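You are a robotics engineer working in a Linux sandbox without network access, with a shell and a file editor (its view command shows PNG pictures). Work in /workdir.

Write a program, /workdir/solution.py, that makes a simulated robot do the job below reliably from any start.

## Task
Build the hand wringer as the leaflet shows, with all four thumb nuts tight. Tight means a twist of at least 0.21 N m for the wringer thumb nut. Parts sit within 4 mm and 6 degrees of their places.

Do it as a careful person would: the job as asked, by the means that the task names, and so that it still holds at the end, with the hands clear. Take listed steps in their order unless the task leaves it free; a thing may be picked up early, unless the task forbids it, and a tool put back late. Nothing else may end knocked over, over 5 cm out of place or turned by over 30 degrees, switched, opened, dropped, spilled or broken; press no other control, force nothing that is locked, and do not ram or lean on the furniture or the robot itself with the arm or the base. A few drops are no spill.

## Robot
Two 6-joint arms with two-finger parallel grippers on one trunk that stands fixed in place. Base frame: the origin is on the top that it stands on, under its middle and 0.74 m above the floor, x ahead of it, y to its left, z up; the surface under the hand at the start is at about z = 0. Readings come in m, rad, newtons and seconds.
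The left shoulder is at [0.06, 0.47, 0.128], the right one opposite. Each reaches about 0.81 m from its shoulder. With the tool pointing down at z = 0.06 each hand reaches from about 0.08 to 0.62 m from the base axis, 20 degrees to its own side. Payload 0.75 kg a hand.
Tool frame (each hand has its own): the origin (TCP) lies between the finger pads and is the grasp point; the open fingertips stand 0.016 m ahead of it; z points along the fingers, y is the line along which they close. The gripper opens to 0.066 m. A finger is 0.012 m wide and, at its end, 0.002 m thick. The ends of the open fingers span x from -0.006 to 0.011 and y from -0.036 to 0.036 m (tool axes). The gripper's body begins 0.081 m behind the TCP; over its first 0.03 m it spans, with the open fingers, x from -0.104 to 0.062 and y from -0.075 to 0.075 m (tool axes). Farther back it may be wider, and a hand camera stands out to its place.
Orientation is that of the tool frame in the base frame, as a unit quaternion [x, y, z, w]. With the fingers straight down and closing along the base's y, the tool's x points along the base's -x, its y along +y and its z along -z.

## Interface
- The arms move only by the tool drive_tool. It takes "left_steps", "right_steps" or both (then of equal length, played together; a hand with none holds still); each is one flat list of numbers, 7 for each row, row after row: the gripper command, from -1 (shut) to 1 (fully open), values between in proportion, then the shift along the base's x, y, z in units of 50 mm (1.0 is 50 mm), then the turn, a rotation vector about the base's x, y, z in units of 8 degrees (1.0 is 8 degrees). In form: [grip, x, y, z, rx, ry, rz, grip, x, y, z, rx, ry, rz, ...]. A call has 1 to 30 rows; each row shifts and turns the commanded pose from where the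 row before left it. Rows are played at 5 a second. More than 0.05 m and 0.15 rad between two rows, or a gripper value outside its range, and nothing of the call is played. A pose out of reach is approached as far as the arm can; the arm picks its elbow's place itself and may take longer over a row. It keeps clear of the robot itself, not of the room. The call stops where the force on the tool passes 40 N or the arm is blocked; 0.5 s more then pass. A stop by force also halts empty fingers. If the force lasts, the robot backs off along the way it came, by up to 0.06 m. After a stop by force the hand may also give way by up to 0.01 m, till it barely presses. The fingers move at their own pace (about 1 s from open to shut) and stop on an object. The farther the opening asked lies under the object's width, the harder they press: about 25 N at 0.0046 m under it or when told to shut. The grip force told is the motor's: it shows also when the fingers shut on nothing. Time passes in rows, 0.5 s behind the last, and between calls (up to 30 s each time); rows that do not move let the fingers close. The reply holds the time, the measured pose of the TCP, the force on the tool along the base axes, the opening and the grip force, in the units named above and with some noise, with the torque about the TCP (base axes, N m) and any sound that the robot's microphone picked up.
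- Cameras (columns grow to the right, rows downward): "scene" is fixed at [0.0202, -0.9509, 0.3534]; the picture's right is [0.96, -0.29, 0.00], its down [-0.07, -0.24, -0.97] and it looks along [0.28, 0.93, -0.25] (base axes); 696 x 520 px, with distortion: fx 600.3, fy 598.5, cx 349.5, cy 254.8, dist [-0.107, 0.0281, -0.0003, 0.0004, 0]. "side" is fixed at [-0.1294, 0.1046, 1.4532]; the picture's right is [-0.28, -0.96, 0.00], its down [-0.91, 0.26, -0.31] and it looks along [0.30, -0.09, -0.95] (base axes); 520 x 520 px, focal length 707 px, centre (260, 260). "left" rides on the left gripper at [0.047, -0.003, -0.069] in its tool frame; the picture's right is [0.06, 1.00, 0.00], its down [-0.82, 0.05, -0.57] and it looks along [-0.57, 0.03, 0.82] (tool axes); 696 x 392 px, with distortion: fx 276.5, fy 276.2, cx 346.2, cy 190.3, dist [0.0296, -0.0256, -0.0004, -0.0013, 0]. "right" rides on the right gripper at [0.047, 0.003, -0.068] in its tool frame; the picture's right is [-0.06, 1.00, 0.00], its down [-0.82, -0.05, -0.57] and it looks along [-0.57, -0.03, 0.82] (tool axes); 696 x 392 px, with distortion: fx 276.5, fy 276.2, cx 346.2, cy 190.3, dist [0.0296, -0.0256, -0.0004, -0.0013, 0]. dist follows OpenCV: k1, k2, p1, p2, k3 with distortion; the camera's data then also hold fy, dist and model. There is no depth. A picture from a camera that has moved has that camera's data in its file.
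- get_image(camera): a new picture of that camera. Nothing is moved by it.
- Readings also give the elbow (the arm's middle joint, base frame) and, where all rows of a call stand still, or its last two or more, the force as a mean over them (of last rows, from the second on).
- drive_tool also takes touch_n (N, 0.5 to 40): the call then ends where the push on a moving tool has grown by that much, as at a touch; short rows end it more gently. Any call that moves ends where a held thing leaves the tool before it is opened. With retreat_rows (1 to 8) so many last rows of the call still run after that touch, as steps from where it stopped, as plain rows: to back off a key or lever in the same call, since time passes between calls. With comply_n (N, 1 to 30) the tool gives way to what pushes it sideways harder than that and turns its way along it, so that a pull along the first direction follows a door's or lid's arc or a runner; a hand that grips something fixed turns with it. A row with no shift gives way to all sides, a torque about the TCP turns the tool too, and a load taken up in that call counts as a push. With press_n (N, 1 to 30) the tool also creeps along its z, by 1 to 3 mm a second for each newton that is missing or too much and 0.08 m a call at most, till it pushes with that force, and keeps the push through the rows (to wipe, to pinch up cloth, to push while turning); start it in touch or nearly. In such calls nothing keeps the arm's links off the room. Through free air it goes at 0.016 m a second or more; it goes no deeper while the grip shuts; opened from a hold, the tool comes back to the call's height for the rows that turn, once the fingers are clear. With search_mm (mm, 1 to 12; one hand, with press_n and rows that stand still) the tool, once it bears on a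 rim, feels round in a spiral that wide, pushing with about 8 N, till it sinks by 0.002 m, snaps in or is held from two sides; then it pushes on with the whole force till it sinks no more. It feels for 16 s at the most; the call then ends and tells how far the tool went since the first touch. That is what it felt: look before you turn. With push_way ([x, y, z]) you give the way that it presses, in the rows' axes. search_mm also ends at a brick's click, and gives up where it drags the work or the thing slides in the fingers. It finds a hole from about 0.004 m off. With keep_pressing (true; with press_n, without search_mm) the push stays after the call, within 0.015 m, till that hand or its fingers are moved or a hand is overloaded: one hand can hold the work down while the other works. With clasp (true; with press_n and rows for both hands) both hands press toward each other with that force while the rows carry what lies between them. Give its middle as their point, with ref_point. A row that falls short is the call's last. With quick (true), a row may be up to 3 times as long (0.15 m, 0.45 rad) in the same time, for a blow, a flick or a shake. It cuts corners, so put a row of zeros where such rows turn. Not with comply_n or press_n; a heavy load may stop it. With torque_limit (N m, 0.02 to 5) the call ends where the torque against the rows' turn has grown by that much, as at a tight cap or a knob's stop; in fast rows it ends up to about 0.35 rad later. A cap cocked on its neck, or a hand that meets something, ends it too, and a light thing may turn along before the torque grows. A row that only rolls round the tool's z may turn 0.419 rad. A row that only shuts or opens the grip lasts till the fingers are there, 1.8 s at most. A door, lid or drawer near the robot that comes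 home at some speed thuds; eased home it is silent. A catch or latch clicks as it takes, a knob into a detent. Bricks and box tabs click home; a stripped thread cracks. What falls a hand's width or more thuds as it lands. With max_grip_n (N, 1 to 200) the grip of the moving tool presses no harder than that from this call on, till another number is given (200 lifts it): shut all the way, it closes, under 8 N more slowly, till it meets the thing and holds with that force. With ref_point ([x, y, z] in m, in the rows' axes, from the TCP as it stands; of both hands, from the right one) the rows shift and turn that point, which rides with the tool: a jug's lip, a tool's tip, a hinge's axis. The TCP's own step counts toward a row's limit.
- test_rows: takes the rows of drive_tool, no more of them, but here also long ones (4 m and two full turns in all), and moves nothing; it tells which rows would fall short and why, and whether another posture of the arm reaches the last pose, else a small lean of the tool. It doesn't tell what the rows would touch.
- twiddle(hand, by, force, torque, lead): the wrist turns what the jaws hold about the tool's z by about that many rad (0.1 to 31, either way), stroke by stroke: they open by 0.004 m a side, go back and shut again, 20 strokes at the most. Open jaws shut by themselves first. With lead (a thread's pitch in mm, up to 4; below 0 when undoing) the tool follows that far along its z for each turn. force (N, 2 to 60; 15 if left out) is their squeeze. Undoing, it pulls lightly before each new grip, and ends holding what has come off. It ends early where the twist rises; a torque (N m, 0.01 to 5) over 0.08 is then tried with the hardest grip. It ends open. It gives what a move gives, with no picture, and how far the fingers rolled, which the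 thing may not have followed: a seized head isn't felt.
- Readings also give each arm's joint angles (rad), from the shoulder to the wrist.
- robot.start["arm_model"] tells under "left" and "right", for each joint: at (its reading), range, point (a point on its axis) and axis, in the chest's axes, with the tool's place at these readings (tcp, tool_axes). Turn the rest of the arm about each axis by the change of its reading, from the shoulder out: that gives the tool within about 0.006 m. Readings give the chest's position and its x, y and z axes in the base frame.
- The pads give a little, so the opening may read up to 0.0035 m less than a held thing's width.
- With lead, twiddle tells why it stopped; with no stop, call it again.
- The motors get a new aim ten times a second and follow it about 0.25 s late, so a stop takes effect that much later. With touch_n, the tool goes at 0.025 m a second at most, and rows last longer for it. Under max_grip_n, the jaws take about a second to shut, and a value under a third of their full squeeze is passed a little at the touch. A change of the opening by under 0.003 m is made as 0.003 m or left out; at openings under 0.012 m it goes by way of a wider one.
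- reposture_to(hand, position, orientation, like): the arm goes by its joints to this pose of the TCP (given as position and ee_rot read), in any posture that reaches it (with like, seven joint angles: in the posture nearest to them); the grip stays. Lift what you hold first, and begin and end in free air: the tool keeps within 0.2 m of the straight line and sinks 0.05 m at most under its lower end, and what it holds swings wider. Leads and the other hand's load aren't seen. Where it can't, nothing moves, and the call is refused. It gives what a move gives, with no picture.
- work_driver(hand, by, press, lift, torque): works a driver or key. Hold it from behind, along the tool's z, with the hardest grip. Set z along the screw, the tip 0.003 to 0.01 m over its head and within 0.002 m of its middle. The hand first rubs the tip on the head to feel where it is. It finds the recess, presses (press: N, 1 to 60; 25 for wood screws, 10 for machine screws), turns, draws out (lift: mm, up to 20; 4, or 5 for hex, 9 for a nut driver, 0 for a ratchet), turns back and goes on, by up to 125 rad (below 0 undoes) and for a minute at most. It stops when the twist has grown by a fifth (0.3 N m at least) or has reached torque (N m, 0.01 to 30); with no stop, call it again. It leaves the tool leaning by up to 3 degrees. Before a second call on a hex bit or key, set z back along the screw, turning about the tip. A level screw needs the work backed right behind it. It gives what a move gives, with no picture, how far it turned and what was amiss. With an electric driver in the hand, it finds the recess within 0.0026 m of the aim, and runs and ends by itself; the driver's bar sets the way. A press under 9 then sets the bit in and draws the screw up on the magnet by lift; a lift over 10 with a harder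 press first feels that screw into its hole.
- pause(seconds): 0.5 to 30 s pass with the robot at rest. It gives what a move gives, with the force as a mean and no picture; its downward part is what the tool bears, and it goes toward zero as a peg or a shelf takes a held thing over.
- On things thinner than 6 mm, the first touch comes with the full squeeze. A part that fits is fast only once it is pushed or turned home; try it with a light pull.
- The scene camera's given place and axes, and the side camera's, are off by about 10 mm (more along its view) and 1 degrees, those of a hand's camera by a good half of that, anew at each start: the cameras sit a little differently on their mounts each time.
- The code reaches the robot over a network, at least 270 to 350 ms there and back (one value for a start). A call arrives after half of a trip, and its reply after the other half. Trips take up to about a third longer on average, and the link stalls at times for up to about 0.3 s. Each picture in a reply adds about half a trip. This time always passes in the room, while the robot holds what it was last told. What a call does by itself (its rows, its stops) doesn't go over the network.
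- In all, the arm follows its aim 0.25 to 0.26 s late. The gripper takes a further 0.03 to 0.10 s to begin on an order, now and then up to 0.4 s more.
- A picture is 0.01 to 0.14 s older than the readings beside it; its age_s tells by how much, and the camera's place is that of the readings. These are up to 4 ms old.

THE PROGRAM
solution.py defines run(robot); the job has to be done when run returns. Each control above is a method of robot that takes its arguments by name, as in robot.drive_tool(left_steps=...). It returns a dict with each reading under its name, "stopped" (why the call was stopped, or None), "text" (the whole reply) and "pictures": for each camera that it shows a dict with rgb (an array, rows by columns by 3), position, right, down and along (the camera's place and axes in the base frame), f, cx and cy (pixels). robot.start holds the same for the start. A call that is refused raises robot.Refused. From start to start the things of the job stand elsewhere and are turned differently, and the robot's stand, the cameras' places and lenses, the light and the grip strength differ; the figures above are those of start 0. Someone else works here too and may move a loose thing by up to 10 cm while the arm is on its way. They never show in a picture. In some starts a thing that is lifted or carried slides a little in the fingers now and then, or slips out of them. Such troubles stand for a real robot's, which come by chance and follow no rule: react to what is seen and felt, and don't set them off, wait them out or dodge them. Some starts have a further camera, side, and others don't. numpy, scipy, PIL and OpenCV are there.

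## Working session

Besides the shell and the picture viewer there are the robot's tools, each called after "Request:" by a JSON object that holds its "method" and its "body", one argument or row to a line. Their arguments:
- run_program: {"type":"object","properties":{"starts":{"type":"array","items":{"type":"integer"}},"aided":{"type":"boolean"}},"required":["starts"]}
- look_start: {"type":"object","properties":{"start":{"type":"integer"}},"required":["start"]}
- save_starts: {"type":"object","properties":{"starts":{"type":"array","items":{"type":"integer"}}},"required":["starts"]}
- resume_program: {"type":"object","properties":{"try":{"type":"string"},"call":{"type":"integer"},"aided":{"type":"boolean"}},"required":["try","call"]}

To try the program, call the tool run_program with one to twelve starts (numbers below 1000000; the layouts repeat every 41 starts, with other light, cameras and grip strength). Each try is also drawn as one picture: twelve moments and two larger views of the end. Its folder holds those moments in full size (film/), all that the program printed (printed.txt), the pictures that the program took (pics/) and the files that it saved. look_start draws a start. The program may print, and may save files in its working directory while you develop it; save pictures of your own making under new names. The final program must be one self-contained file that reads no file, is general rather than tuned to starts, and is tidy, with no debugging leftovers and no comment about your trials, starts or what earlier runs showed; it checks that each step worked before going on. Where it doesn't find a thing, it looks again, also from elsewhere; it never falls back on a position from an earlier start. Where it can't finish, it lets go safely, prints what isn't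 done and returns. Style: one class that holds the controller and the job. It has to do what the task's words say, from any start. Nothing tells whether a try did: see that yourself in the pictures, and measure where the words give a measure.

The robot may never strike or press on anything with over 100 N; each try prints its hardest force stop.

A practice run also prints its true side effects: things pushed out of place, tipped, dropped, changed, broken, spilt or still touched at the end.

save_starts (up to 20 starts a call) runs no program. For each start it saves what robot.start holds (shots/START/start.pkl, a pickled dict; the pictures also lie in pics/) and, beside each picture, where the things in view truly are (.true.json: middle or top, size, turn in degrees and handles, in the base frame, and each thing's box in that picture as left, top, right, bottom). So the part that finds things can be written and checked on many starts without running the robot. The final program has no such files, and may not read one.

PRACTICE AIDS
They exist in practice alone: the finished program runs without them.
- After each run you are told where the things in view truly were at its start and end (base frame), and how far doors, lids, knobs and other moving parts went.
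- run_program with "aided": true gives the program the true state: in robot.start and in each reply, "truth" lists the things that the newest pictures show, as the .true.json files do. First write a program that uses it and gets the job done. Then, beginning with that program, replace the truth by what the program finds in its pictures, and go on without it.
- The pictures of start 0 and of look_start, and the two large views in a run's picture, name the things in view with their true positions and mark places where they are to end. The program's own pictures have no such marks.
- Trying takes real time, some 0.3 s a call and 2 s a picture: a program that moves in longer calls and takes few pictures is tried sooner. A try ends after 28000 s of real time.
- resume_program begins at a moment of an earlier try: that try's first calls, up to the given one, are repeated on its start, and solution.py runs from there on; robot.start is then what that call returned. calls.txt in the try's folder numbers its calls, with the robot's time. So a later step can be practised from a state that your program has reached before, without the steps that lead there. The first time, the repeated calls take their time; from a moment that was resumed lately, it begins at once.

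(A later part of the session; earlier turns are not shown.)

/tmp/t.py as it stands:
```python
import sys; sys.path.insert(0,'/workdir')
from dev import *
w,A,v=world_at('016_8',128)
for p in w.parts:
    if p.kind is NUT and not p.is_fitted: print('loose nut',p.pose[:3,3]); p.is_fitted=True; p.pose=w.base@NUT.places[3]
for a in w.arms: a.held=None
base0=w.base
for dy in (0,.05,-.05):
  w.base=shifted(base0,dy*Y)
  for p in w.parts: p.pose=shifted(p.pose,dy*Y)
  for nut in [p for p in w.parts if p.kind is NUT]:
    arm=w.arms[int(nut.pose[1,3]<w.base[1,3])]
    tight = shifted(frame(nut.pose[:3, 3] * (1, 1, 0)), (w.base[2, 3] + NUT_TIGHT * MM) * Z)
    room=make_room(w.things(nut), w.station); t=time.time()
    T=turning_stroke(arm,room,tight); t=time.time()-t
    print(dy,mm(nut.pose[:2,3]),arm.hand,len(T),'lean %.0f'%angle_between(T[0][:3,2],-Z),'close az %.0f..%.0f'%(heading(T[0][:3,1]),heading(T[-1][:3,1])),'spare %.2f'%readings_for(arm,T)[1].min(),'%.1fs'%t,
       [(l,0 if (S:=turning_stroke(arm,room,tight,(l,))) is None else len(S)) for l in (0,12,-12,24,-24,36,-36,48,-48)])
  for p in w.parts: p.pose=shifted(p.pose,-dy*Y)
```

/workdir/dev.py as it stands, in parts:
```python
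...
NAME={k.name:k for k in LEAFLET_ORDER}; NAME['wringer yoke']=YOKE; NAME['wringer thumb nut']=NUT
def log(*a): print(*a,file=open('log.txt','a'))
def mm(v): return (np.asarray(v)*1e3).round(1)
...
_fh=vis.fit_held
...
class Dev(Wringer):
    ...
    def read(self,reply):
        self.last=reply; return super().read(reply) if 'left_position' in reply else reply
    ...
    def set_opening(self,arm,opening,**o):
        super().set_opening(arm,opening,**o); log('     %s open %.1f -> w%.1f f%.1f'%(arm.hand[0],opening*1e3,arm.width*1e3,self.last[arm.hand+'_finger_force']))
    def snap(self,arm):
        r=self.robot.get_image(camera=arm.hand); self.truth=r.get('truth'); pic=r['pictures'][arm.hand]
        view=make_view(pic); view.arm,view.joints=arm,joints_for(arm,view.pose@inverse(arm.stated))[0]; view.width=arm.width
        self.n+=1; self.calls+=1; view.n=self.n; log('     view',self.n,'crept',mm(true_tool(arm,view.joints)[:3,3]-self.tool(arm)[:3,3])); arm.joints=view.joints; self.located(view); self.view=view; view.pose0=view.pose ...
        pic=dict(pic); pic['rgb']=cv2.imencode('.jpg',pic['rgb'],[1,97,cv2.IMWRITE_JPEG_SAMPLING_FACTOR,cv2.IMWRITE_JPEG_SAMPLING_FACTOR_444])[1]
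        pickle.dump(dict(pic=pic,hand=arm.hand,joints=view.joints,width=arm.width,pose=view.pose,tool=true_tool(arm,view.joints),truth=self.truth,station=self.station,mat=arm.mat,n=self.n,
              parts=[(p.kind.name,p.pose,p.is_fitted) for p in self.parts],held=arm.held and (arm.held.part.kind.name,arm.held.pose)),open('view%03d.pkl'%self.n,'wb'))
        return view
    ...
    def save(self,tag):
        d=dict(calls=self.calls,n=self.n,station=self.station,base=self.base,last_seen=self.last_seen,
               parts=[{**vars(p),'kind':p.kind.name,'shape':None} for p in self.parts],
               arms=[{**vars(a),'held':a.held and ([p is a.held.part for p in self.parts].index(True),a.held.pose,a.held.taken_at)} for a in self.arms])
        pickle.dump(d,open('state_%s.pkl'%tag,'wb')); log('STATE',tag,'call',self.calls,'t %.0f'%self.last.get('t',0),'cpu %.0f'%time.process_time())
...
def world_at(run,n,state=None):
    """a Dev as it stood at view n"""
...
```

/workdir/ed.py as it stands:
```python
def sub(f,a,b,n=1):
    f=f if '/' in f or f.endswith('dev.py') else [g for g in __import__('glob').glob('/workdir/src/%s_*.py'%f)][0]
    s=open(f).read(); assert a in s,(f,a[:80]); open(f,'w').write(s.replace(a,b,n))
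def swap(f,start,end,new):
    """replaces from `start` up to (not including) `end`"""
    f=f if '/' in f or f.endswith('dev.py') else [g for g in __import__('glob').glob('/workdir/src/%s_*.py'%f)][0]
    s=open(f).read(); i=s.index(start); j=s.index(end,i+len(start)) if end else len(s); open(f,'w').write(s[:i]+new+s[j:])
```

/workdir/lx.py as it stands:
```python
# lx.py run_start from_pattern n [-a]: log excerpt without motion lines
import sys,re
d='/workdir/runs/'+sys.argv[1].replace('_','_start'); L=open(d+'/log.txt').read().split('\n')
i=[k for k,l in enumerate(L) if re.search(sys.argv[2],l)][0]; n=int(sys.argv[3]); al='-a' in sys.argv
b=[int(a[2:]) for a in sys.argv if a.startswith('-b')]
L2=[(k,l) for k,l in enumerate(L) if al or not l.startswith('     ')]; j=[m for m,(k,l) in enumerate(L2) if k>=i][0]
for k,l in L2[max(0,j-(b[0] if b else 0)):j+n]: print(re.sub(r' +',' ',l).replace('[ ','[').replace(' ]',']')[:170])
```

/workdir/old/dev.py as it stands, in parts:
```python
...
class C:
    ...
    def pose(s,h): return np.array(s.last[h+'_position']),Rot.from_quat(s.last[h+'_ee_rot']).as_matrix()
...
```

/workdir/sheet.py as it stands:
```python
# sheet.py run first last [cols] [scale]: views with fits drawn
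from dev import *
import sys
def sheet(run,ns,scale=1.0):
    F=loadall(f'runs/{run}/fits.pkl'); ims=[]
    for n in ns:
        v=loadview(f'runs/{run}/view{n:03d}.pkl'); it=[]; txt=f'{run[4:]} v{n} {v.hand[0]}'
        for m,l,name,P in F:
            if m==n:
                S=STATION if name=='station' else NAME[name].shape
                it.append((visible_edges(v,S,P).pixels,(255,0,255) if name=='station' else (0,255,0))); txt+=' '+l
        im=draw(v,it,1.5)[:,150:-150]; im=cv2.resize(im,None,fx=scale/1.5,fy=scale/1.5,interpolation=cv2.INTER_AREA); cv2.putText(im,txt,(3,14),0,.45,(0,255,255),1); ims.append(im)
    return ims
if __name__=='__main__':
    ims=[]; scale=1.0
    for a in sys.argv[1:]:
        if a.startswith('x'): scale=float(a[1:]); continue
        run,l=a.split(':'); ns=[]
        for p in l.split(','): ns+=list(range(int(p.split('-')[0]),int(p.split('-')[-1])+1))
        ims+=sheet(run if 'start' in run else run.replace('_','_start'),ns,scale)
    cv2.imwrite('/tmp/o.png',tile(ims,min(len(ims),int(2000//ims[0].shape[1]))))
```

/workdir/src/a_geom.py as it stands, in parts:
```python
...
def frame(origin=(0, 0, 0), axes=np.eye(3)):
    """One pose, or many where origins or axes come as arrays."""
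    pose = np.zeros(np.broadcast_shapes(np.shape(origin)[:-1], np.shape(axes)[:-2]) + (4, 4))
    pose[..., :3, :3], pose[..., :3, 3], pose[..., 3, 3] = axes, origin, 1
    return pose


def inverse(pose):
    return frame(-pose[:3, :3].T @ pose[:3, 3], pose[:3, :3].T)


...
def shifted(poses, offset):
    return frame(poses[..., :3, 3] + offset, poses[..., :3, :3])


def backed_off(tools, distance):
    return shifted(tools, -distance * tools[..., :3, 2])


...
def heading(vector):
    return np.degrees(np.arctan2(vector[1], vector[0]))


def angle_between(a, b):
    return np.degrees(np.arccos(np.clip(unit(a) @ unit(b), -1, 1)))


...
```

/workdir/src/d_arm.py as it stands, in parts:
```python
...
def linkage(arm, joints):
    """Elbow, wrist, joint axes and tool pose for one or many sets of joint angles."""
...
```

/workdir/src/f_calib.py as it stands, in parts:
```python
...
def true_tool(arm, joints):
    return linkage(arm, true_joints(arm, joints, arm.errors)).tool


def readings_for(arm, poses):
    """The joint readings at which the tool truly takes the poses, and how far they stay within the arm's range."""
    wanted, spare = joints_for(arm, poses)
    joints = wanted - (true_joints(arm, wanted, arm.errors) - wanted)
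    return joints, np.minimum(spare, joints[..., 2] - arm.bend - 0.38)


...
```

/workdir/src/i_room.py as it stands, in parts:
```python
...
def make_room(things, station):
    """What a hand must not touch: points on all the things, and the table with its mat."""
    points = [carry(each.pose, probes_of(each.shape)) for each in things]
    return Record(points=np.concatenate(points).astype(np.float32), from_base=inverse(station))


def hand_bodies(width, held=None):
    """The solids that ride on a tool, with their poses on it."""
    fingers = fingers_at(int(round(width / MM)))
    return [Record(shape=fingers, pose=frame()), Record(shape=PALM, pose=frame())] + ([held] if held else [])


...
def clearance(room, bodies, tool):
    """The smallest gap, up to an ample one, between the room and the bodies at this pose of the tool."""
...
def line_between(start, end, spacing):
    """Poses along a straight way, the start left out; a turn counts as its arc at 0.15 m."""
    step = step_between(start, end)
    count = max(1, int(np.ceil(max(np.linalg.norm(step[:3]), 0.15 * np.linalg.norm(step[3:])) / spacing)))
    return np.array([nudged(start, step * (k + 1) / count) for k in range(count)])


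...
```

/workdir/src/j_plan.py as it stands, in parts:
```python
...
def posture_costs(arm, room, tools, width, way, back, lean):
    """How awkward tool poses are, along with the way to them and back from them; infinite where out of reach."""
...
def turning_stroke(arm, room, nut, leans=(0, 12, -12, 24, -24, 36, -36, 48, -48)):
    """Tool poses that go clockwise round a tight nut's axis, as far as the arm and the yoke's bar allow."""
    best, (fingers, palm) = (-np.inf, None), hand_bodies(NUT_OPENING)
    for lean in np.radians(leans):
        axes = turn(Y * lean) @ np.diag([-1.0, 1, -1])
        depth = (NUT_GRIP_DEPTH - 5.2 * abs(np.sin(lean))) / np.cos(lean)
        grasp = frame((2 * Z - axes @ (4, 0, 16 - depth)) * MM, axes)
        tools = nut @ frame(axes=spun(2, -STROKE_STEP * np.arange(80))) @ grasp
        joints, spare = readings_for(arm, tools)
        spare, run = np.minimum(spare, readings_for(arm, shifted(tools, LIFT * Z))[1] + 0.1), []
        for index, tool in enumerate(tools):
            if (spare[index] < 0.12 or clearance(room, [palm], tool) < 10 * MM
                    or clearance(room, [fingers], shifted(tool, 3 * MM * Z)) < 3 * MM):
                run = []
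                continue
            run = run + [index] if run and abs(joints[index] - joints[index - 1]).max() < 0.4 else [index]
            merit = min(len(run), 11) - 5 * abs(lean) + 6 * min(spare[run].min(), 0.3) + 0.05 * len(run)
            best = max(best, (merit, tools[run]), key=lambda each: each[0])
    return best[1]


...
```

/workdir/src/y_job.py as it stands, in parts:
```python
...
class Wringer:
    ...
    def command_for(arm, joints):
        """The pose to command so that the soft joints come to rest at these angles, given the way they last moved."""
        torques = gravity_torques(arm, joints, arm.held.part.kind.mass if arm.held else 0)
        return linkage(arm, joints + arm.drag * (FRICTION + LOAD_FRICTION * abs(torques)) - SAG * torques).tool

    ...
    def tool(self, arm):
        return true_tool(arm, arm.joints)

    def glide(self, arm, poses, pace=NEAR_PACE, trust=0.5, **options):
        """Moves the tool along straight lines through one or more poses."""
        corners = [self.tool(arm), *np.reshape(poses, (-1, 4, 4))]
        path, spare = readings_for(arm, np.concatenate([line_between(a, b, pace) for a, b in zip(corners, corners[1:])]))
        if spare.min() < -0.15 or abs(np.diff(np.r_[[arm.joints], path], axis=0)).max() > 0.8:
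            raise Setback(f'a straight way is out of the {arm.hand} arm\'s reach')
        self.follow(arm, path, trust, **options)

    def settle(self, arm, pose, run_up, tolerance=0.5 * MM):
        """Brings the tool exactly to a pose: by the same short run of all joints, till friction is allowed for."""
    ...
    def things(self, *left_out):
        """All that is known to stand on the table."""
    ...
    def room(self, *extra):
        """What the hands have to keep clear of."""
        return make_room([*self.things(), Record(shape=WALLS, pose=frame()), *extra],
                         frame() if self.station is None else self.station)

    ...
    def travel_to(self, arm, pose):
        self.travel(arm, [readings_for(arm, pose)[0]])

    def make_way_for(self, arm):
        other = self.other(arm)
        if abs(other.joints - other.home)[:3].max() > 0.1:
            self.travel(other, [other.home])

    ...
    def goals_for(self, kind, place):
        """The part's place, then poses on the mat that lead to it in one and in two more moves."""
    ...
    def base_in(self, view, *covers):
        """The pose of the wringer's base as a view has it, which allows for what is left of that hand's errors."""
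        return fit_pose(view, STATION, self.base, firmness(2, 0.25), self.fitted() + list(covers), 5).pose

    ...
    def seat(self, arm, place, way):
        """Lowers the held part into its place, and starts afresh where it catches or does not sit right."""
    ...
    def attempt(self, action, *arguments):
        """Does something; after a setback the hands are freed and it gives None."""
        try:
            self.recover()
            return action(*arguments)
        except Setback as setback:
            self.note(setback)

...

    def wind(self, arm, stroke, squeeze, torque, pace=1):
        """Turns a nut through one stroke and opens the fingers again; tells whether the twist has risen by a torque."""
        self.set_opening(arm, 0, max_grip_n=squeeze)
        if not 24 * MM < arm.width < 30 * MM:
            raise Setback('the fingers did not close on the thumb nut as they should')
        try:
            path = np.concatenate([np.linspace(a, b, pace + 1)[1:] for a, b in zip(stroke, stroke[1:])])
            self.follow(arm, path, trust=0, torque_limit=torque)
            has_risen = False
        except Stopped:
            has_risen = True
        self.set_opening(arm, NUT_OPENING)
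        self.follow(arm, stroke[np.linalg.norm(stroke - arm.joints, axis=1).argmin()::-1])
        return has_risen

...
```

```bash
cd /workdir && cat > /tmp/e3.py <<'EOF'
import sys; sys.path.insert(0,'/workdir')
from ed import *
sub('j',"merit = min(len(run), 11) - 5 * abs(lean) + 6 * min(spare[run].min(), 0.3) + 0.05 * len(run)","merit = np.log(len(run)) - 0.6 * abs(lean) + min(spare[run].min(), 0.3)")
sub('j',"run = run + [index] if run","run = run[-27:] + [index] if run")
swap('y','    def wind(self',None,'''    def reach_for(self, nut, level):
        """Brings open fingers round a nut as if it were at a level; gives the arm and the joint angles of its stroke."""
        arm = self.arms[int(nut.pose[1, 3] < self.base[1, 3])]
        tools = turning_stroke(arm, make_room(self.things(nut), self.station), frame((*nut.pose[:2, 3], MAT_TOP + level * MM)))
        self.make_way_for(arm)
        arm.opening = NUT_OPENING
        self.travel_to(arm, shifted(tools[len(tools) // 2], LIFT * Z))
        tools = self.base_in(self.snap(arm)) @ inverse(self.base) @ tools
        self.follow(arm, readings_for(arm, shifted(tools[len(tools) // 2::-1], LIFT * Z))[0])
        self.settle(arm, shifted(tools[0], 22 * MM * Z), 12 * MM * Z, 1 * MM)
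        self.glide(arm, tools[0], 4 * MM, trust=0)
        return arm, readings_for(arm, tools)[0]

    def wind(self, arm, stroke, squeeze, torque, pace=1):
        """Turns a nut through one stroke and goes back with open fingers; tells why it was stopped, if it was."""
        self.set_opening(arm, 0, max_grip_n=squeeze)
        try:
            if not 24 * MM < arm.width < 30 * MM:
                return 'the fingers did not close on the thumb nut as they should'
            self.follow(arm, np.concatenate([np.linspace(a, b, pace + 1)[1:] for a, b in zip(stroke, stroke[1:])]),
                        trust=0, torque_limit=torque)
        except Stopped as stop:
            arm.command = arm.read
            self.follow(arm, [stroke[np.linalg.norm(stroke - arm.joints, axis=1).argmin()]], trust=0)
            return str(stop)
        self.set_opening(arm, NUT_OPENING)
        self.follow(arm, stroke[::-1])

    def unhand(self, arm):
        self.set_opening(arm, NUT_OPENING)
        self.glide(arm, shifted(self.tool(arm), LIFT * Z))
''')
EOF
python /tmp/e3.py; cat > nutx.py <<'EOF'
from dev import *
def resume(robot,run,n,call,cls):
    w,A,v=world_at(run,n); w.__class__=cls; w.robot=robot; w.calls=call; w.n=1000
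    for a in w.arms:
        if a.held: a.held.part.is_fitted=True
        a.held=None
    w.read(robot.start)
    for a in w.arms: a.opening=a.width if a.width<.06 else FULL_OPENING; a.drag=np.zeros(6); a.command=w.command_for(a,a.joints); a.is_unsure=True
    return w
class NutX(Dev):
    def nt(self,arm,nut,tag):
        v=self.snap(arm); T=[t for t in v.truth or [] if NAME.get(t['name']) is NUT]
        Y_=[t for t in v.truth or [] if NAME.get(t['name']) is YOKE]
        if T:
            t=min(T,key=lambda t:np.linalg.norm(np.array(t['centre'])-nut.pose[:3,3])); self.nz=t['centre'][2]
            log('  NT',tag,'v%d'%v.n,mm(t['centre']),{k:t[k] for k in t if k not in('centre','name','box','size')},[(mm(y['centre']),y.get('turn'),y.get('tilt')) for y in Y_] or 'array([]')
    def tw(self,arm,stroke,tag):
        a=(heading(linkage(arm,stroke[0]).tool[:3,1])-heading(arm.read[:3,1])+20)%360-20
        r=self.last; ax=getattr(self,'axis',arm.read[:3,3]); F=np.array(r[arm.hand+'_force']); T=np.array(r[arm.hand+'_torque'])+np.cross(self.tool(arm)[:3,3]-ax,F)
        self.tz=T[2]
        log('  TW',tag,'ang %.1f twist %.3f'%(a,-T[2]),np.array(r[arm.hand+'_torque']),F,'w%.1f f%.1f'%(arm.width*1e3,r[arm.hand+'_finger_force']))
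    def follow(self,arm,path,trust=.5,**o):
        try: super().follow(arm,path,trust,**o)
        except Stopped:
            if 'torque_limit' in o: self.tw(arm,self.stroke,'end True')
            raise
        if 'torque_limit' in o: self.tw(arm,self.stroke,'end False')
    def reach_for(self,nut,level):
        arm,self.stroke=super().reach_for(nut,level); self.axis=nut.pose[:3,3]
        log('  stroke',len(self.stroke),'lean %.0f'%angle_between(true_tool(arm,self.stroke[0])[:3,2],-Z)); self.nt(arm,nut,'start'); return arm,self.stroke
    def probe(self,arm,stroke,nut,limit,reps=2):
        for rep in range(reps):
            self.set_opening(arm,0,max_grip_n=200); self.tw(arm,stroke,'P shut')
            path=np.concatenate([np.linspace(a,b,3)[1:] for a,b in zip(stroke,stroke[1:])])[:16]
            try:
                for k in range(len(path)):
                    self.follow(arm,[path[k]]*3,trust=0); self.tw(arm,stroke,'P%.1f'%np.degrees((k+1)*STROKE_STEP/2))
                    if k%4==3: self.nt(arm,nut,'P')
                    if self.tz>limit: break
            except Stopped: arm.command=arm.read; self.follow(arm,[path[k]],trust=0); return
            self.nt(arm,nut,'Pend')
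            if self.tz>limit: return
            self.set_opening(arm,NUT_OPENING); self.follow(arm,stroke[np.linalg.norm(stroke-arm.joints,axis=1).argmin()::-1])
    def work(self,nut,mode):
        log('NUT',mode,mm(nut.pose[:3,3]))
        arm,stroke=self.reach_for(nut,163.5)
        for k in range(round(25/(STROKE_STEP*(len(stroke)-1)))):
            if self.wind(arm,stroke,12,.2): self.unhand(arm); self.reach_for(nut,163.5)
        self.unhand(arm); arm,stroke=self.reach_for(nut,NUT_TIGHT); left=3
        for k in range(40):
            r=self.wind(arm,stroke,200,mode[0],mode[1]); self.nt(arm,nut,'T%d'%k)
            left-=self.nz<.1635
            if r: self.unhand(arm); arm,stroke=self.reach_for(nut,NUT_TIGHT)
            if r and self.nz<.1645 or left<0: break
        self.probe(arm,stroke,nut,mode[2]); self.unhand(arm); self.may_have_shifted=False
EOF
cat > solution.py <<'EOF'
import sys; sys.path.insert(0,'/workdir')
from nutx import *
def run(robot):
    try:
        w=resume(robot,'016_8',128,497,NutX); log('STATE tight0')
        for k,p in enumerate([p for p in w.parts if p.kind is NUT]):
            if not p.is_fitted or k==3: log('fix',mm(p.pose[:3,3]))
        N=[p for p in w.parts if p.kind is NUT]
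        for p,pl in zip(N,NUT.places): p.pose=w.base@pl; p.is_fitted=True
        modes=[(.25,2,.6),(.25,2,.6),(.15,2,.6),(.15,2,.6)]
        for k,nut in enumerate(N):
            w.save('tight%d'%k); w.attempt(w.work,nut,modes[k])
        w.save('end')
    except Exception: log(traceback.format_exc())
EOF
python /tmp/t.py | cut -c1-70; rm -f log.txt; sed -n 495,499p runs/016_start8/calls.txt; python lx.py 016_8 'STATE tight0' 5 -a -b4 | cut -c1-120
```

```text
0 [454.7  95.4] left 7 lean 48 close az 13..-34 spare 0.28 0.3s [(0, 0
0 [ 398.2 -101.2] right 12 lean 0 close az 179..94 spare 0.36 0.5s [(0
0 [398.7  95.6] left 12 lean 0 close az 86..1 spare 0.32 0.4s [(0, 12)
0 [ 454.2 -101.4] right 7 lean 48 close az 36..-11 spare 0.27 0.3s [(0
0.05 [454.7 145.4] left 13 lean 0 close az 179..86 spare 0.28 0.5s [(0
0.05 [398.2 -51.2] right 13 lean 12 close az 179..86 spare 0.27 0.3s [
0.05 [398.7 145.6] left 12 lean 0 close az 90..5 spare 0.57 0.6s [(0, 
0.05 [454.2 -51.4] right 6 lean 48 close az 28..-11 spare 0.24 0.2s [(
-0.05 [454.7  45.4] left 6 lean 48 close az 13..-26 spare 0.24 0.2s [(
-0.05 [ 398.2 -151.2] right 12 lean 0 close az 179..94 spare 0.60 0.6s
-0.05 [398.7  45.6] left 13 lean 24 close az 90..-3 spare 0.47 0.3s [(
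-0.05 [ 454.2 -151.4] right 13 lean 0 close az 90..-3 spare 0.31 0.5s 
495 1280.5 s drive_tool
496 1282.6 s drive_tool
497 1283.0 s get_image
498 1287.9 s drive_tool
499 1292.0 s drive_tool
 r open 35.9 -> w35.8 f0.1
 r t=1283 #496 n5 err [-0.4 -0.5 -1.6] [0.9 -3.1 10.3 -2.6 -6. 1.] [-8.6 -9.2 -5.3] w35.8 
 view 127 crept [-0.2 0.2 0.]
 inplace v127 True 0.79 share 0.93 [-0.3 0.6 1.7] [0.1 -0.1 0.] T[-3.2 3.2 0.] t0
STATE tight0 call 497 t 1283 cpu 184
NUT ('probe', 0.4) [454.7 95.4 171.]
 r t=1288 #498 n15 err [0.5 -1.1 0.8] [-4.6 4.3 -5.8 -1.3 5.8 -10.9] [3.6 1.4 3.6] w35.8 
 l t=1292 #499 n15 err [0.6 -0.4 0.3] [-1.2 3.2 -6.1 3.8 2.4 2.1] [-9.3 8.6 -5.] w34.9 
 view 128 crept [0.5 -1.7 0.2]
```

Request:
{"method": "resume_program", "body": {
  "try": "016_start8",
  "call": 497,
  "aided": true
}}

```text
start 8: the program ran to its end; ended at 3019 s after 697 calls; force stops 0; side effects: none; picture: runs/017_start8/film.png
truly, at the start (base frame, m): drip pan middle [0.227, 0.001, 0.018], turned 40.0 degrees; drive roller middle [0.327, 0.277, 0.05], turned -90.0 degrees; pressure roller middle [0.247, 0.29, 0.05], turned -90.0 degrees; tall bearing block middle [0.423, -0.231, 0.029], turned -14.0 degrees; short bearing block middle [0.334, -0.38, 0.019], turned 162.0 degrees; tall bearing block middle [0.509, -0.292, 0.029], turned 90.0 degrees; short bearing block middle [0.438, -0.365, 0.019], turned -90.0 degrees; wringer yoke middle [0.48, 0.349, 0.019], turned -73.0 degrees; rubber buffer middle [0.511, -0.386, 0.019], turned -167.0 degrees; rubber buffer middle [0.297, -0.214, 0.019], turned -70.0 degrees; rubber buffer middle [0.289, -0.143, 0.019], turned 131.0 degrees; rubber buffer middle [0.383, -0.319, 0.019], turned -21.0 degrees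; wringer thumb nut middle [0.489, -0.243, 0.017], turned 103.0 degrees; wringer thumb nut middle [0.462, -0.405, 0.017], turned 163.0 degrees; wringer thumb nut middle [0.351, -0.209, 0.017], turned -94.0 degrees; wringer thumb nut middle [0.227, -0.374, 0.017], turned 83.0 degrees
truly, at the end (base frame, m): drip pan middle [0.423, 0.002, 0.032], turned 90.0 degrees; drive roller middle [0.423, -0.014, 0.064], turned -90.0 degrees; pressure roller middle [0.422, -0.001, 0.105], turned 90.0 degrees; tall bearing block middle [0.423, -0.099, 0.085], turned -90.0 degrees; short bearing block middle [0.422, -0.098, 0.116], turned -90.0 degrees; tall bearing block middle [0.423, 0.097, 0.085], turned 90.0 degrees; short bearing block middle [0.422, 0.097, 0.116], turned 90.0 degrees; wringer yoke middle [0.422, 0.001, 0.156], turned 90.0 degrees; rubber buffer middle [0.394, -0.098, 0.136], turned -142.0 degrees; rubber buffer middle [0.395, 0.097, 0.136], turned -145.0 degrees; rubber buffer middle [0.451, 0.098, 0.136], turned 109.0 degrees; rubber buffer middle [0.45, -0.099, 0.136], turned -142.0 degrees; wringer thumb nut middle [0.394, -0.098, 0.163], turned -18.0 degrees; wringer thumb nut middle [0.395, 0.098, 0.163], turned 104.0 degrees; wringer thumb nut middle [0.45, -0.098, 0.163], turned 9.0 degrees; wringer thumb nut middle [0.451, 0.098, 0.163], turned -135.0 degrees
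```

```bash
cd /workdir; ls runs | tail -2
```

```text
016_start9
017_start8
```

```bash
cd /workdir && sed -i "s/if m and not re.match(r's\[0-9\]\$',m\[1\]): out.append('\\\\n  <%s %s %s y%s Y%s>'%(m\[1\],m\[2\],m\[3\].replace('.',''),m\[4\]\[:-2\],m\[6\].replace('.','').replace(',','')))/if m: out.append('<%s z%s y%s>'%(m[1],m[3].split()[-1][:-2],m[4][:-2]))/" lt.py && python lt.py 017_8; grep STATE runs/017_start8/log.txt; ls -la --time-style=full-iso runs/017_start8 | awk '{print $7,$9}' | sed -n '4,12p;$p'; ls runs/017_start8 | wc -l
```

```text
== 017_8

NUT (0.25, 2, 0.6) [454.7 95.4 171. ] stroke 19 lean 24 <start z171 y-64> 0.14 0.20 0.14 0.18 0.20 0.18 0.07 0.17 0.17 0.17 stroke 7 lean 48 <start z166 y23> 0.26 <T0 z166 y-21> 0.27 <T1 z166 y-67> 0.27 <T2 z166 y-110> 0.25 <T3 z166 y-156> 0.25 <T4 z165 y161> 0.26 <T5 z165 y114> 0.26 <T6 z165 y70> 0.25 <T7 z165 y24> 0.27 <T8 z165 y-20> 0.25 <T9 z165 y-66> 0.27 <T10 z164 y-111> 0.25 <T11 z164 y-158> 0.21 <T12 z164 y159> 0.16 <T13 z164 y112> 0.22 <T14 z164 y69> 0.21 <T15 z164 y23> 0.19 <T16 z164 y-21> 0.24 <T17 z163 y-67> 0.25 <T18 z163 y-110> 0.33 <T19 z163 y-132> {#656 row 5 (left hand): the torque grew by the amount as} (end True 16 -0.27 w26.9) <T20 z163 y-132> stroke 7 lean 48 <start z163 y-132> (P shut -0 0.03 w27.2 f19.6) ( 4 0.23 w26.9) ( 7 0.22 w26.6) ( 11 0.31 w26.6) ( 15 0.35 w26.9) <P z163 y-133> ( 19 0.33 w26.9) ( 23 0.31 w27.2) ( 27 0.28 w27.2) ( 30 0.32 w27.2) <P z163 y-133> ( 35 0.12 w26.9) ( 38 0.26 w26.6) ( 42 0.29 w26.6) ( 46 0.37 w26.6) <P z163 y-134> <Pend z163 y-134> (P shut -0 -0.07 w27.2 f20.4) ( 3 0.28 w26.9) ( 8 0.22 w26.6) ( 11 0.34 w26.6) ( 15 0.40 w26.6) <P z163 y-134> ( 19 0.38 w26.9) ( 22 0.33 w27.2) ( 26 0.38 w27.2) ( 31 0.31 w27.2) <P z163 y-135> ( 34 0.21 w26.9) ( 38 0.30 w26.6)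 ( 42 0.31 w26.6) ( 46 0.43 w26.6) <P z163 y-135> <Pend z163 y-135> 
NUT (0.25, 2, 0.6) [398.7 95.6 171. ] stroke 28 lean 0 <start z171 y118> 0.12 0.12 0.17 0.14 0.13 0.11 0.12 stroke 12 lean 0 <start z166 y101> 0.13 <T0 z165 y17> 0.17 <T1 z165 y-70> 0.14 <T2 z165 y-157> 0.11 <T3 z164 y117> 0.14 <T4 z164 y32> 0.18 <T5 z164 y-51> 0.07 <T6 z164 y-135> 0.14 <T7 z163 y139> {#792 row 17 (left hand): the torque grew by the amount a} (end True 59 -0.07 w26.6) <T8 z163 y106> stroke 12 lean 0 <start z163 y106> (P shut -0 0.01 w26.6 f20.0) ( 3 0.28 w26.9) ( 7 0.29 w27.2) ( 11 0.26 w27.2) ( 15 0.19 w27.2) <P z163 y106> ( 19 0.09 w26.9) ( 23 0.07 w26.6) ( 26 0.19 w26.6) ( 30 0.34 w26.6) <P z163 y105> ( 34 0.24 w26.9) ( 38 0.25 w27.2) ( 42 0.24 w27.2) ( 46 0.18 w27.2) <P z163 y105> ( 50 0.10 w26.9) ( 54 0.14 w26.6) ( 58 0.27 w26.6) ( 61 0.36 w26.6) <P z163 y105> <Pend z163 y105> (P shut -0 -0.12 w26.6 f20.3) ( 3 0.24 w26.9) ( 7 0.30 w26.9) ( 11 0.19 w27.2) ( 15 0.20 w27.2) <P z163 y104> ( 19 0.17 w26.9) ( 23 0.09 w26.6) ( 26 0.12 w26.6) ( 30 0.33 w26.6) <P z163 y104> ( 34 0.28 w26.9) ( 38 0.26 w26.9) ( 42 0.27 w27.2) ( 46 0.20 w27.2) <P z163 y104> ( 50 0.15 w26.9) ( 54 0.06 w26.6) ( 57 0.21 w26.6) ( 61 0.34 w26.6) <P z163 y104> <Pend z163 y104> 
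NUT (0.15, 2, 0.6) [454.2 -101.4 171. ] stroke 19 lean 24 <start z171 y78> 0.17 0.18 0.13 0.12 0.14 0.14 0.15 0.17 0.14 0.14 stroke 7 lean 48 <start z166 y148> 0.21 <T0 z166 y101> 0.25 <T1 z166 y55> 0.24 <T2 z166 y8> 0.23 <T3 z165 y-38> 0.25 <T4 z165 y-85> 0.20 <T5 z165 y-130> 0.25 <T6 z165 y-176> 0.21 <T7 z165 y138> 0.22 <T8 z165 y93> 0.21 <T9 z165 y47> 0.21 <T10 z164 y2> 0.25 <T11 z164 y-44> 0.18 <T12 z164 y-89> 0.19 <T13 z164 y-136> 0.22 <T14 z164 y-180> 0.25 <T15 z164 y133> 0.22 <T16 z163 y88> 0.20 <T17 z163 y42> {#999 row 9 (right hand): the torque grew by the amount a} (end True 33 -0.43 w26.6) <T18 z163 y20> stroke 7 lean 48 <start z163 y20> (P shut -0 0.00 w26.6 f19.8) ( 3 0.37 w26.6) ( 8 0.35 w26.6) ( 11 0.36 w26.6) ( 15 0.40 w26.9) <P z163 y10> ( 19 0.40 w26.9) ( 23 0.42 w27.2) ( 27 0.38 w27.2) ( 31 0.25 w26.9) <P z163 y10> ( 35 0.28 w26.9) ( 39 0.33 w26.6) ( 43 0.26 w26.6) ( 46 0.30 w26.9) <P z163 y10> <Pend z163 y10> (P shut -0 -0.30 w27.2 f19.9) ( 4 0.33 w26.9) ( 8 0.27 w26.6) ( 11 0.44 w26.6) ( 15 0.46 w26.6) <P z163 y9> ( 19 0.42 w26.9) ( 24 0.38 w27.2) ( 27 0.39 w27.2) ( 31 0.34 w27.2) <P z163 y9> ( 35 0.32 w26.9) ( 39 0.23 w26.6) ( 43 0.30 w26.6) ( 46 0.42 w26.6) <P z163 y9> <Pend z163 y9> 
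NUT (0.15, 2, 0.6) [398.2 -101.2 171. ] stroke 28 lean 0 <start z171 y-7> 0.13 0.13 0.18 0.17 0.09 0.14 0.13 stroke 12 lean 0 <start z166 y-18> 0.16 <T0 z165 y-102> 0.10 <T1 z165 y171> 0.10 <T2 z165 y81> 0.17 <T3 z164 y-4> 0.07 <T4 z164 y-90> 0.12 <T5 z164 y-180> 0.13 <T6 z164 y92> 0.10 <T7 z163 y8> {#1133 row 8 (right hand): the torque grew by the amount } (end True 26 -0.21 w26.6) <T8 z163 y-9> stroke 12 lean 0 <start z163 y-9> (P shut -0 -0.07 w26.9 f19.8) ( 3 0.29 w26.9) ( 7 0.27 w26.9) ( 11 0.21 w27.2) ( 15 0.21 w27.2) <P z163 y-14> ( 19 0.15 w26.9) ( 23 0.05 w26.6) ( 26 0.19 w26.6) ( 30 0.28 w26.6) <P z163 y-14> ( 34 0.29 w26.6) ( 38 0.26 w26.9) ( 42 0.24 w27.2) ( 46 0.18 w27.2) <P z163 y-17> ( 50 0.16 w27.2) ( 54 0.14 w26.9) ( 58 0.09 w26.6) ( 61 0.20 w26.6) <P z163 y-17> <Pend z163 y-17> (P shut -0 -0.12 w26.6 f19.7) ( 3 0.36 w26.6) ( 7 0.31 w26.9) ( 11 0.23 w26.9) ( 15 0.24 w27.2) <P z163 y-17> ( 19 0.12 w27.2) ( 23 0.12 w26.9) ( 27 0.05 w26.6) ( 30 0.16 w26.6) <P z163 y-18> ( 34 0.32 w26.6) ( 38 0.25 w26.9) ( 42 0.26 w26.9) ( 46 0.22 w27.2) <P z163 y-18> ( 50 0.18 w27.2) ( 54 0.16 w26.9) ( 58 0.08 w26.6) ( 62 0.18 w26.6) <P z163 y-18> <Pend z163 y-18>
STATE tight0
STATE tight0 call 497 t 1283 cpu 1
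STATE tight1 call 707 t 1780 cpu 5
STATE tight2 call 852 t 2166 cpu 9
STATE tight3 call 1049 t 2636 cpu 12
STATE end call 1194 t 3018 cpu 15
00:00:00.000000000 calls.txt
03:49:20.233255506 film
00:00:00.000000000 film.png
03:48:22.554089436 log.txt
03:48:12.494254310 pics
01:52:01.013037861 printed.txt
01:52:00.733282956 solution.py
03:48:22.554089436 state_end.pkl
02:16:37.481083512 state_tight0.pkl
03:48:12.533253413 view1118.pkl
130
```

```bash
cd /workdir
python lx.py 016_3 'STATE drip0' 32; python lx.py 016_1 'STATE drip0' 40
```

```text
STATE drip0 call 49 t 155 cpu 65
 plan drip pan right cost 1.93 [222.7 29.3 19.6] up [-0. 0. 1.] lean 8 w3 cpu 5.2
 examine v24 drip pan True 0.75 [0.1 -0.1 0.5] [0. -0. 0.1]
 confirm v25 drip pan True 0.25 [0. 0. 0.] [0. 0. 0.]
 grip v26r 0.48 share 0.31 [0. -0.3 1.1] [-0.1 0.2 0.4] T[6.1 -1.3 -1.7] t0
 SETBACK the drip pan cannot be put anywhere with this grip
 examine v27 drip pan True 0.74 [-0.5 -0.3 0.6] [-1.2 -1.9 -0.6]
 plan drip pan left cost 1.96 [222.7 27.4 18.6] up [-0.02 -0.03 1.] lean 7 w3 cpu 6.3
 examine v28 drip pan True 0.58 [1.6 -1.7 0.4] [0.9 1.7 0.7]
 confirm v29 drip pan True 0.38 [0. 0. 0.] [0. 0. 0.]
 grip v30l 0.45 share 0.29 [0. 0.2 0.2] [-0.2 0. -0.1] T[2.4 0.1 -1.3] t0
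 SETBACK the drip pan cannot be put anywhere with this grip
 examine v31 drip pan True 0.58 [0.1 0.3 0.9] [0.3 0.4 0.1]
 plan drip pan right cost 1.94 [225.4 24.7 18.9] up [-0. -0. 1.] lean 8 w3 cpu 6.5
 examine v32 drip pan True 0.59 [-1.8 -0.1 -2.9] [-0. -0.1 0.1]
 confirm v33 drip pan True 0.17 [0. 0. 0.] [0. 0. 0.]
 grip v34r 0.47 share 0.30 [0.1 -0.3 -2.8] [0.2 0.4 0.3] T[8. -1.2 -1.7] t1
 SETBACK the drip pan cannot be put anywhere with this grip
 examine v35 drip pan True 0.69 [1.8 0.2 1.2] [-0. -0.4 -0.5]
 plan drip pan right cost 1.94 [225.2 26.5 19.1] up [-0. -0. 1.] lean 8 w3 cpu 7.2
 examine v36 drip pan True 0.72 [-0.4 0. -0.5] [-1. -1.6 -0.]
 confirm v37 drip pan True 0.39 [0. 0. 0.] [0. 0. 0.]
 grip v38r 0.43 share 0.31 [0.2 -0.3 -1.8] [0.2 2.7 0.6] T[6.4 -1.4 -1.7] t1
 SETBACK the drip pan cannot be put anywhere with this grip
 examine v39 drip pan True 0.77 [0.9 -1.2 0.1] [1.3 -0.9 0.]
 plan drip pan right cost 1.94 [225.8 26.5 20.1] up [-0. 0. 1.] lean 8 w3 cpu 7.0
 examine v40 drip pan True 0.76 [-0.3 -0. 0.1] [0. 0. 0.1]
 confirm v41 drip pan True 0.27 [0. 0. 0.] [0. 0. 0.]
 grip v42r 0.48 share 0.31 [0. -0.3 1.1] [-0.1 0.1 0.4] T[5.7 -1.4 -1.8] t0
 grip v43r 0.46 share 0.31 [0. 0.1 0.] [0.3 -0.1 -0.1] T[6. -0.4 -1.3] t0
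 aim v43 [0.7 0.2 0.3] [0.1 0.1 0.] lean 8 off [-26.4 14.6 -0.9]
 entry [1.1 -0.8 1.4] [0.2 0. 0.]
STATE drip0 call 49 t 148 cpu 64
 plan drip pan right cost 1.96 [185.2 -10. 17.1] up [0. -0. 1.] lean 8 w3 cpu 6.3
 examine v24 drip pan True 0.73 [-1.8 3.4 1.4] [1.4 -5.4 2.]
 confirm v25 drip pan True 0.35 [0. 0. 0.] [0. 0. 0.]
 grip v26r 0.42 share 0.41 [-0. -0.3 -0.3] [0.1 0.2 0.2] T[-4.3 2.1 -0.9] t6
 grip v27r 0.51 share 0.40 [-0. 0.3 -0.3] [-0. 0.1 0.] T[-3. 1.8 -1.] t0
 aim v27 [0.5 -0.1 -0.] [0.1 0.1 0.1] lean 8 off [-51.8 16.1 -1.]
 entry [-0. 0.6 -0.7] [0.1 -0.2 0.1]
 grip v28r 0.58 share 0.40 [0. 0.2 -0.3] [-0.3 0.3 0.1] T[-2.7 1.4 -0.1] t0
 grip v29r 0.52 share 0.40 [0.1 0.1 -5.9] [0.1 0.5 0.2] T[-2.6 2.4 -4.4] t3
 lowered True [0.4 -0.9 6.6] [-0.2 -0.1 -0.]
 inplace v30 False 0.33 share 0.93 [0.7 -0.1 1.1] [0.4 -0.4 0.4] T[0.2 0.5 1.9] t4
NOTE notinplace
 grip v31r 0.50 share 0.39 [0. 0.1 1.2] [0.1 -0.8 -0.3] T[-3.4 -0.6 -5.1] t0
 aim v31 [0.3 -0.1 -0.2] [0.2 0.2 0.] lean 8 off [-51.3 12.1 17.2]
 entry [-2.6 -1. -1.8] [-0.5 0.2 0.1]
 grip v32r 0.61 share 0.38 [-0. 0. 2.] [-0.3 0.5 0.] T[-3. -1.5 -1.9] t0
 grip v33r 0.45 share 0.41 [0. -0.3 0.4] [-0.2 -0. 0.6] T[-2.7 -1.7 0.5] t3
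 lowered True [1.9 1.2 3.1] [0.4 0. -0.7]
 inplace v34 False 0.28 share 0.93 [0.7 -0.3 0.7] [1.5 0. -0.3] T[3.2 -0.5 1.9] t4
NOTE notinplace
 grip v35r 0.41 share 0.40 [-0. 0.2 -0.3] [0.1 -0.1 -0.6] T[-2.7 -3.9 -3.5] t1
 aim v35 [0.2 -0.6 -0.2] [0.1 0.1 0.1] lean 8 off [-51.1 14.2 0.2]
 entry [-0.1 -0. 0.4] [0.1 0.1 0.]
 grip v36r 0.54 share 0.37 [0. 0.1 0.9] [-0.1 0.3 0.] T[-3. -4.7 -1.4] t0
 grip v37r 0.55 share 0.37 [-0. -0.1 1.3] [-0.1 0.4 0.1] T[-2.4 -4.7 -0.1] t1
 lowered True [-2.5 3.6 1.4] [0.2 0.1 0.3]
 inplace v38 True 0.56 share 0.93 [-0.4 -0.8 0.7] [-0.3 -0.6 0.2] T[-4.8 -1.5 -0.1] t0
STATE drive0 call 119 t 343 cpu 79
 plan drive roller left cost 1.45 [331.4 289.5 51.4] up [0.14 -0.02 0.99] lean 18 w40 cpu 0.2
 examine v39 drive roller True 0.65 [-0.5 0.2 -0.3] [1.1 0. 0.3]
 confirm v40 drive roller True 0.35 [0. 0. 0.] [0. 0. 0.]
 grip v41l 0.67 share 0.63 [-0. 0.4 0.1] [-0.1 0.1 -0.3] T[-3.4 -1.1 -0.4] t11
 grip v42l 0.67 share 0.63 [-0. 0. 0.1] [0. -0. 0.] T[-4.5 -1.1 -0.3] t49
 aim v42 [-0.4 1.4 -0.6] [0.1 -0.1 0.] lean 33 off [1.8 -2.3 -0.9]
 entry [0.5 -1. 0.4] [-0.4 0.2 0.]
 grip v43l 0.74 share 0.51 [0. 0.1 -0.2] [0.1 0.3 0.3] T[-4.6 -1.5 -0.4] t49
 lowered True [-0. -0.5 0.9] [0.5 -0.1 -0.]
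 inplace v44 True 0.56 share 0.86 [0.8 -0.4 -0.2] [-0.6 -0. -0.3] T[-3.8 -0.5 -0.2] t11
STATE tall0 call 146 t 411 cpu 82
```

```bash
cd /workdir && cat > /tmp/t.py <<'EOF'
import sys; sys.path.insert(0,'/workdir')
from dev import *
for run,n in (('016_3',26),('016_3',30),('016_3',42)):
    w,A,v=world_at(run,n); room=w.room()
    goal=next(w.goals_for(PAN,PAN.places[0]))
    f=_fh if 0 else None
    held=A.held.pose
    fit=vis._fh(v,PAN,v.tool,held,[]) if 0 else None
    print(run,n,'width',A.width, mm(inverse(held)[:3,3]))
    for P in goal.poses:
        tool=P@inverse(held); width=A.width+2*MM+2*PLACE_GAP
        c=posture_costs(A,room,tool[None],width,goal.way,goal.back,goal.lean)
        corners=[tool]+[shifted(tool,o) for o in goal.way[::-1]]
        path=np.concatenate([tool[None],line_between(tool,backed_off(tool,goal.back),16*MM)]+[line_between(a,b,28*MM) for a,b in zip(corners,corners[1:])])
        print(c,[mm([clearance(room,[b],e) for e in path]) for b in hand_bodies(width)])
EOF
python /tmp/t.py; rm -f log.txt; python lx.py 016_1 'grip v28r' 12 -a; python sheet.py x1.0 016_1:28,29,30 016_1:34
```

```text
016_3 26 width 0.002 [41.   6.2 11. ]
[inf] [array([ 0.3, 14.4, 15. , 15. , 15. , 15. , 15. , 15. , 15. , 15. ]), array([ 6. ,  8.7,  6.9, 10.7, 12.2, 13.2, 13.2, 13.4, 13.2, 15. ])]
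[0.299] [array([ 0.3, 14.4, 15. , 15. , 15. , 15. , 15. , 15. , 15. , 15. ]), array([ 6. ,  8.7,  6.9, 10.7, 12.2, 13.2, 15. , 15. , 15. , 15. ])]
016_3 30 width 0.002 [41.  -5.9 12.2]
[inf] [array([ 1., 15., 15., 15., 15., 15., 15., 15., 15., 15.]), array([ 5.7,  9.1,  6.8, 10.9, 12.6, 13.6, 13.6, 13.8, 13.6, 15. ])]
[0.307] [array([ 1., 15., 15., 15., 15., 15., 15., 15., 15., 15.]), array([ 5.7,  9.1,  6.8, 10.9, 12.6, 13.6, 15. , 15. , 15. , 15. ])]
016_3 42 width 0.002 [41.   6.7 12.4]
[inf] [array([ 0.9, 15. , 15. , 15. , 15. , 15. , 15. , 15. , 15. , 15. ]), array([ 6.2,  8.6,  6.2, 10.3, 12.1, 13. , 13. , 13.3, 13. , 15. ])]
[0.297] [array([ 0.9, 15. , 15. , 15. , 15. , 15. , 15. , 15. , 15. , 15. ]), array([ 6.2,  8.6,  6.2, 10.3, 12.1, 13. , 15. , 15. , 15. , 15. ])]
 grip v28r 0.58 share 0.40 [0. 0.2 -0.3] [-0.3 0.3 0.1] T[-2.7 1.4 -0.1] t0
 r t=200 #67 n5 err [1.2 0.2 2.4] [-1.4 -1.2 -5.8 -0.4 3.9 -1.5] [3.1 3.8 4.5] w2.1 
 view 29 crept [-0.7 -0.3 -0.2]
 grip v29r 0.52 share 0.40 [0.1 0.1 -5.9] [0.1 0.5 0.2] T[-2.6 2.4 -4.4] t3
 lowered True [0.4 -0.9 6.6] [-0.2 -0.1 -0.]
 r open 11.1 -> w10.7 f0.0
 r t=208 #70 n22 err [2.2 0.9 4.3] [-2.5 0.6 -15.6 -1.6 11. 0.4] [3.8 5.9 -1.3] w11.2 
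 r t=211 #71 n8 err [-0.3 0.8 0.6] [-0.8 -1. -1.6 5.9 -2.1 -3.5] [-2.6 -5.4 -0.2] w11.2 
 r open 66.0 -> w65.7 f0.0
 view 30 crept [-0.6 -0.8 -0.6]
 inplace v30 False 0.33 share 0.93 [0.7 -0.1 1.1] [0.4 -0.4 0.4] T[0.2 0.5 1.9] t4
NOTE notinplace
```

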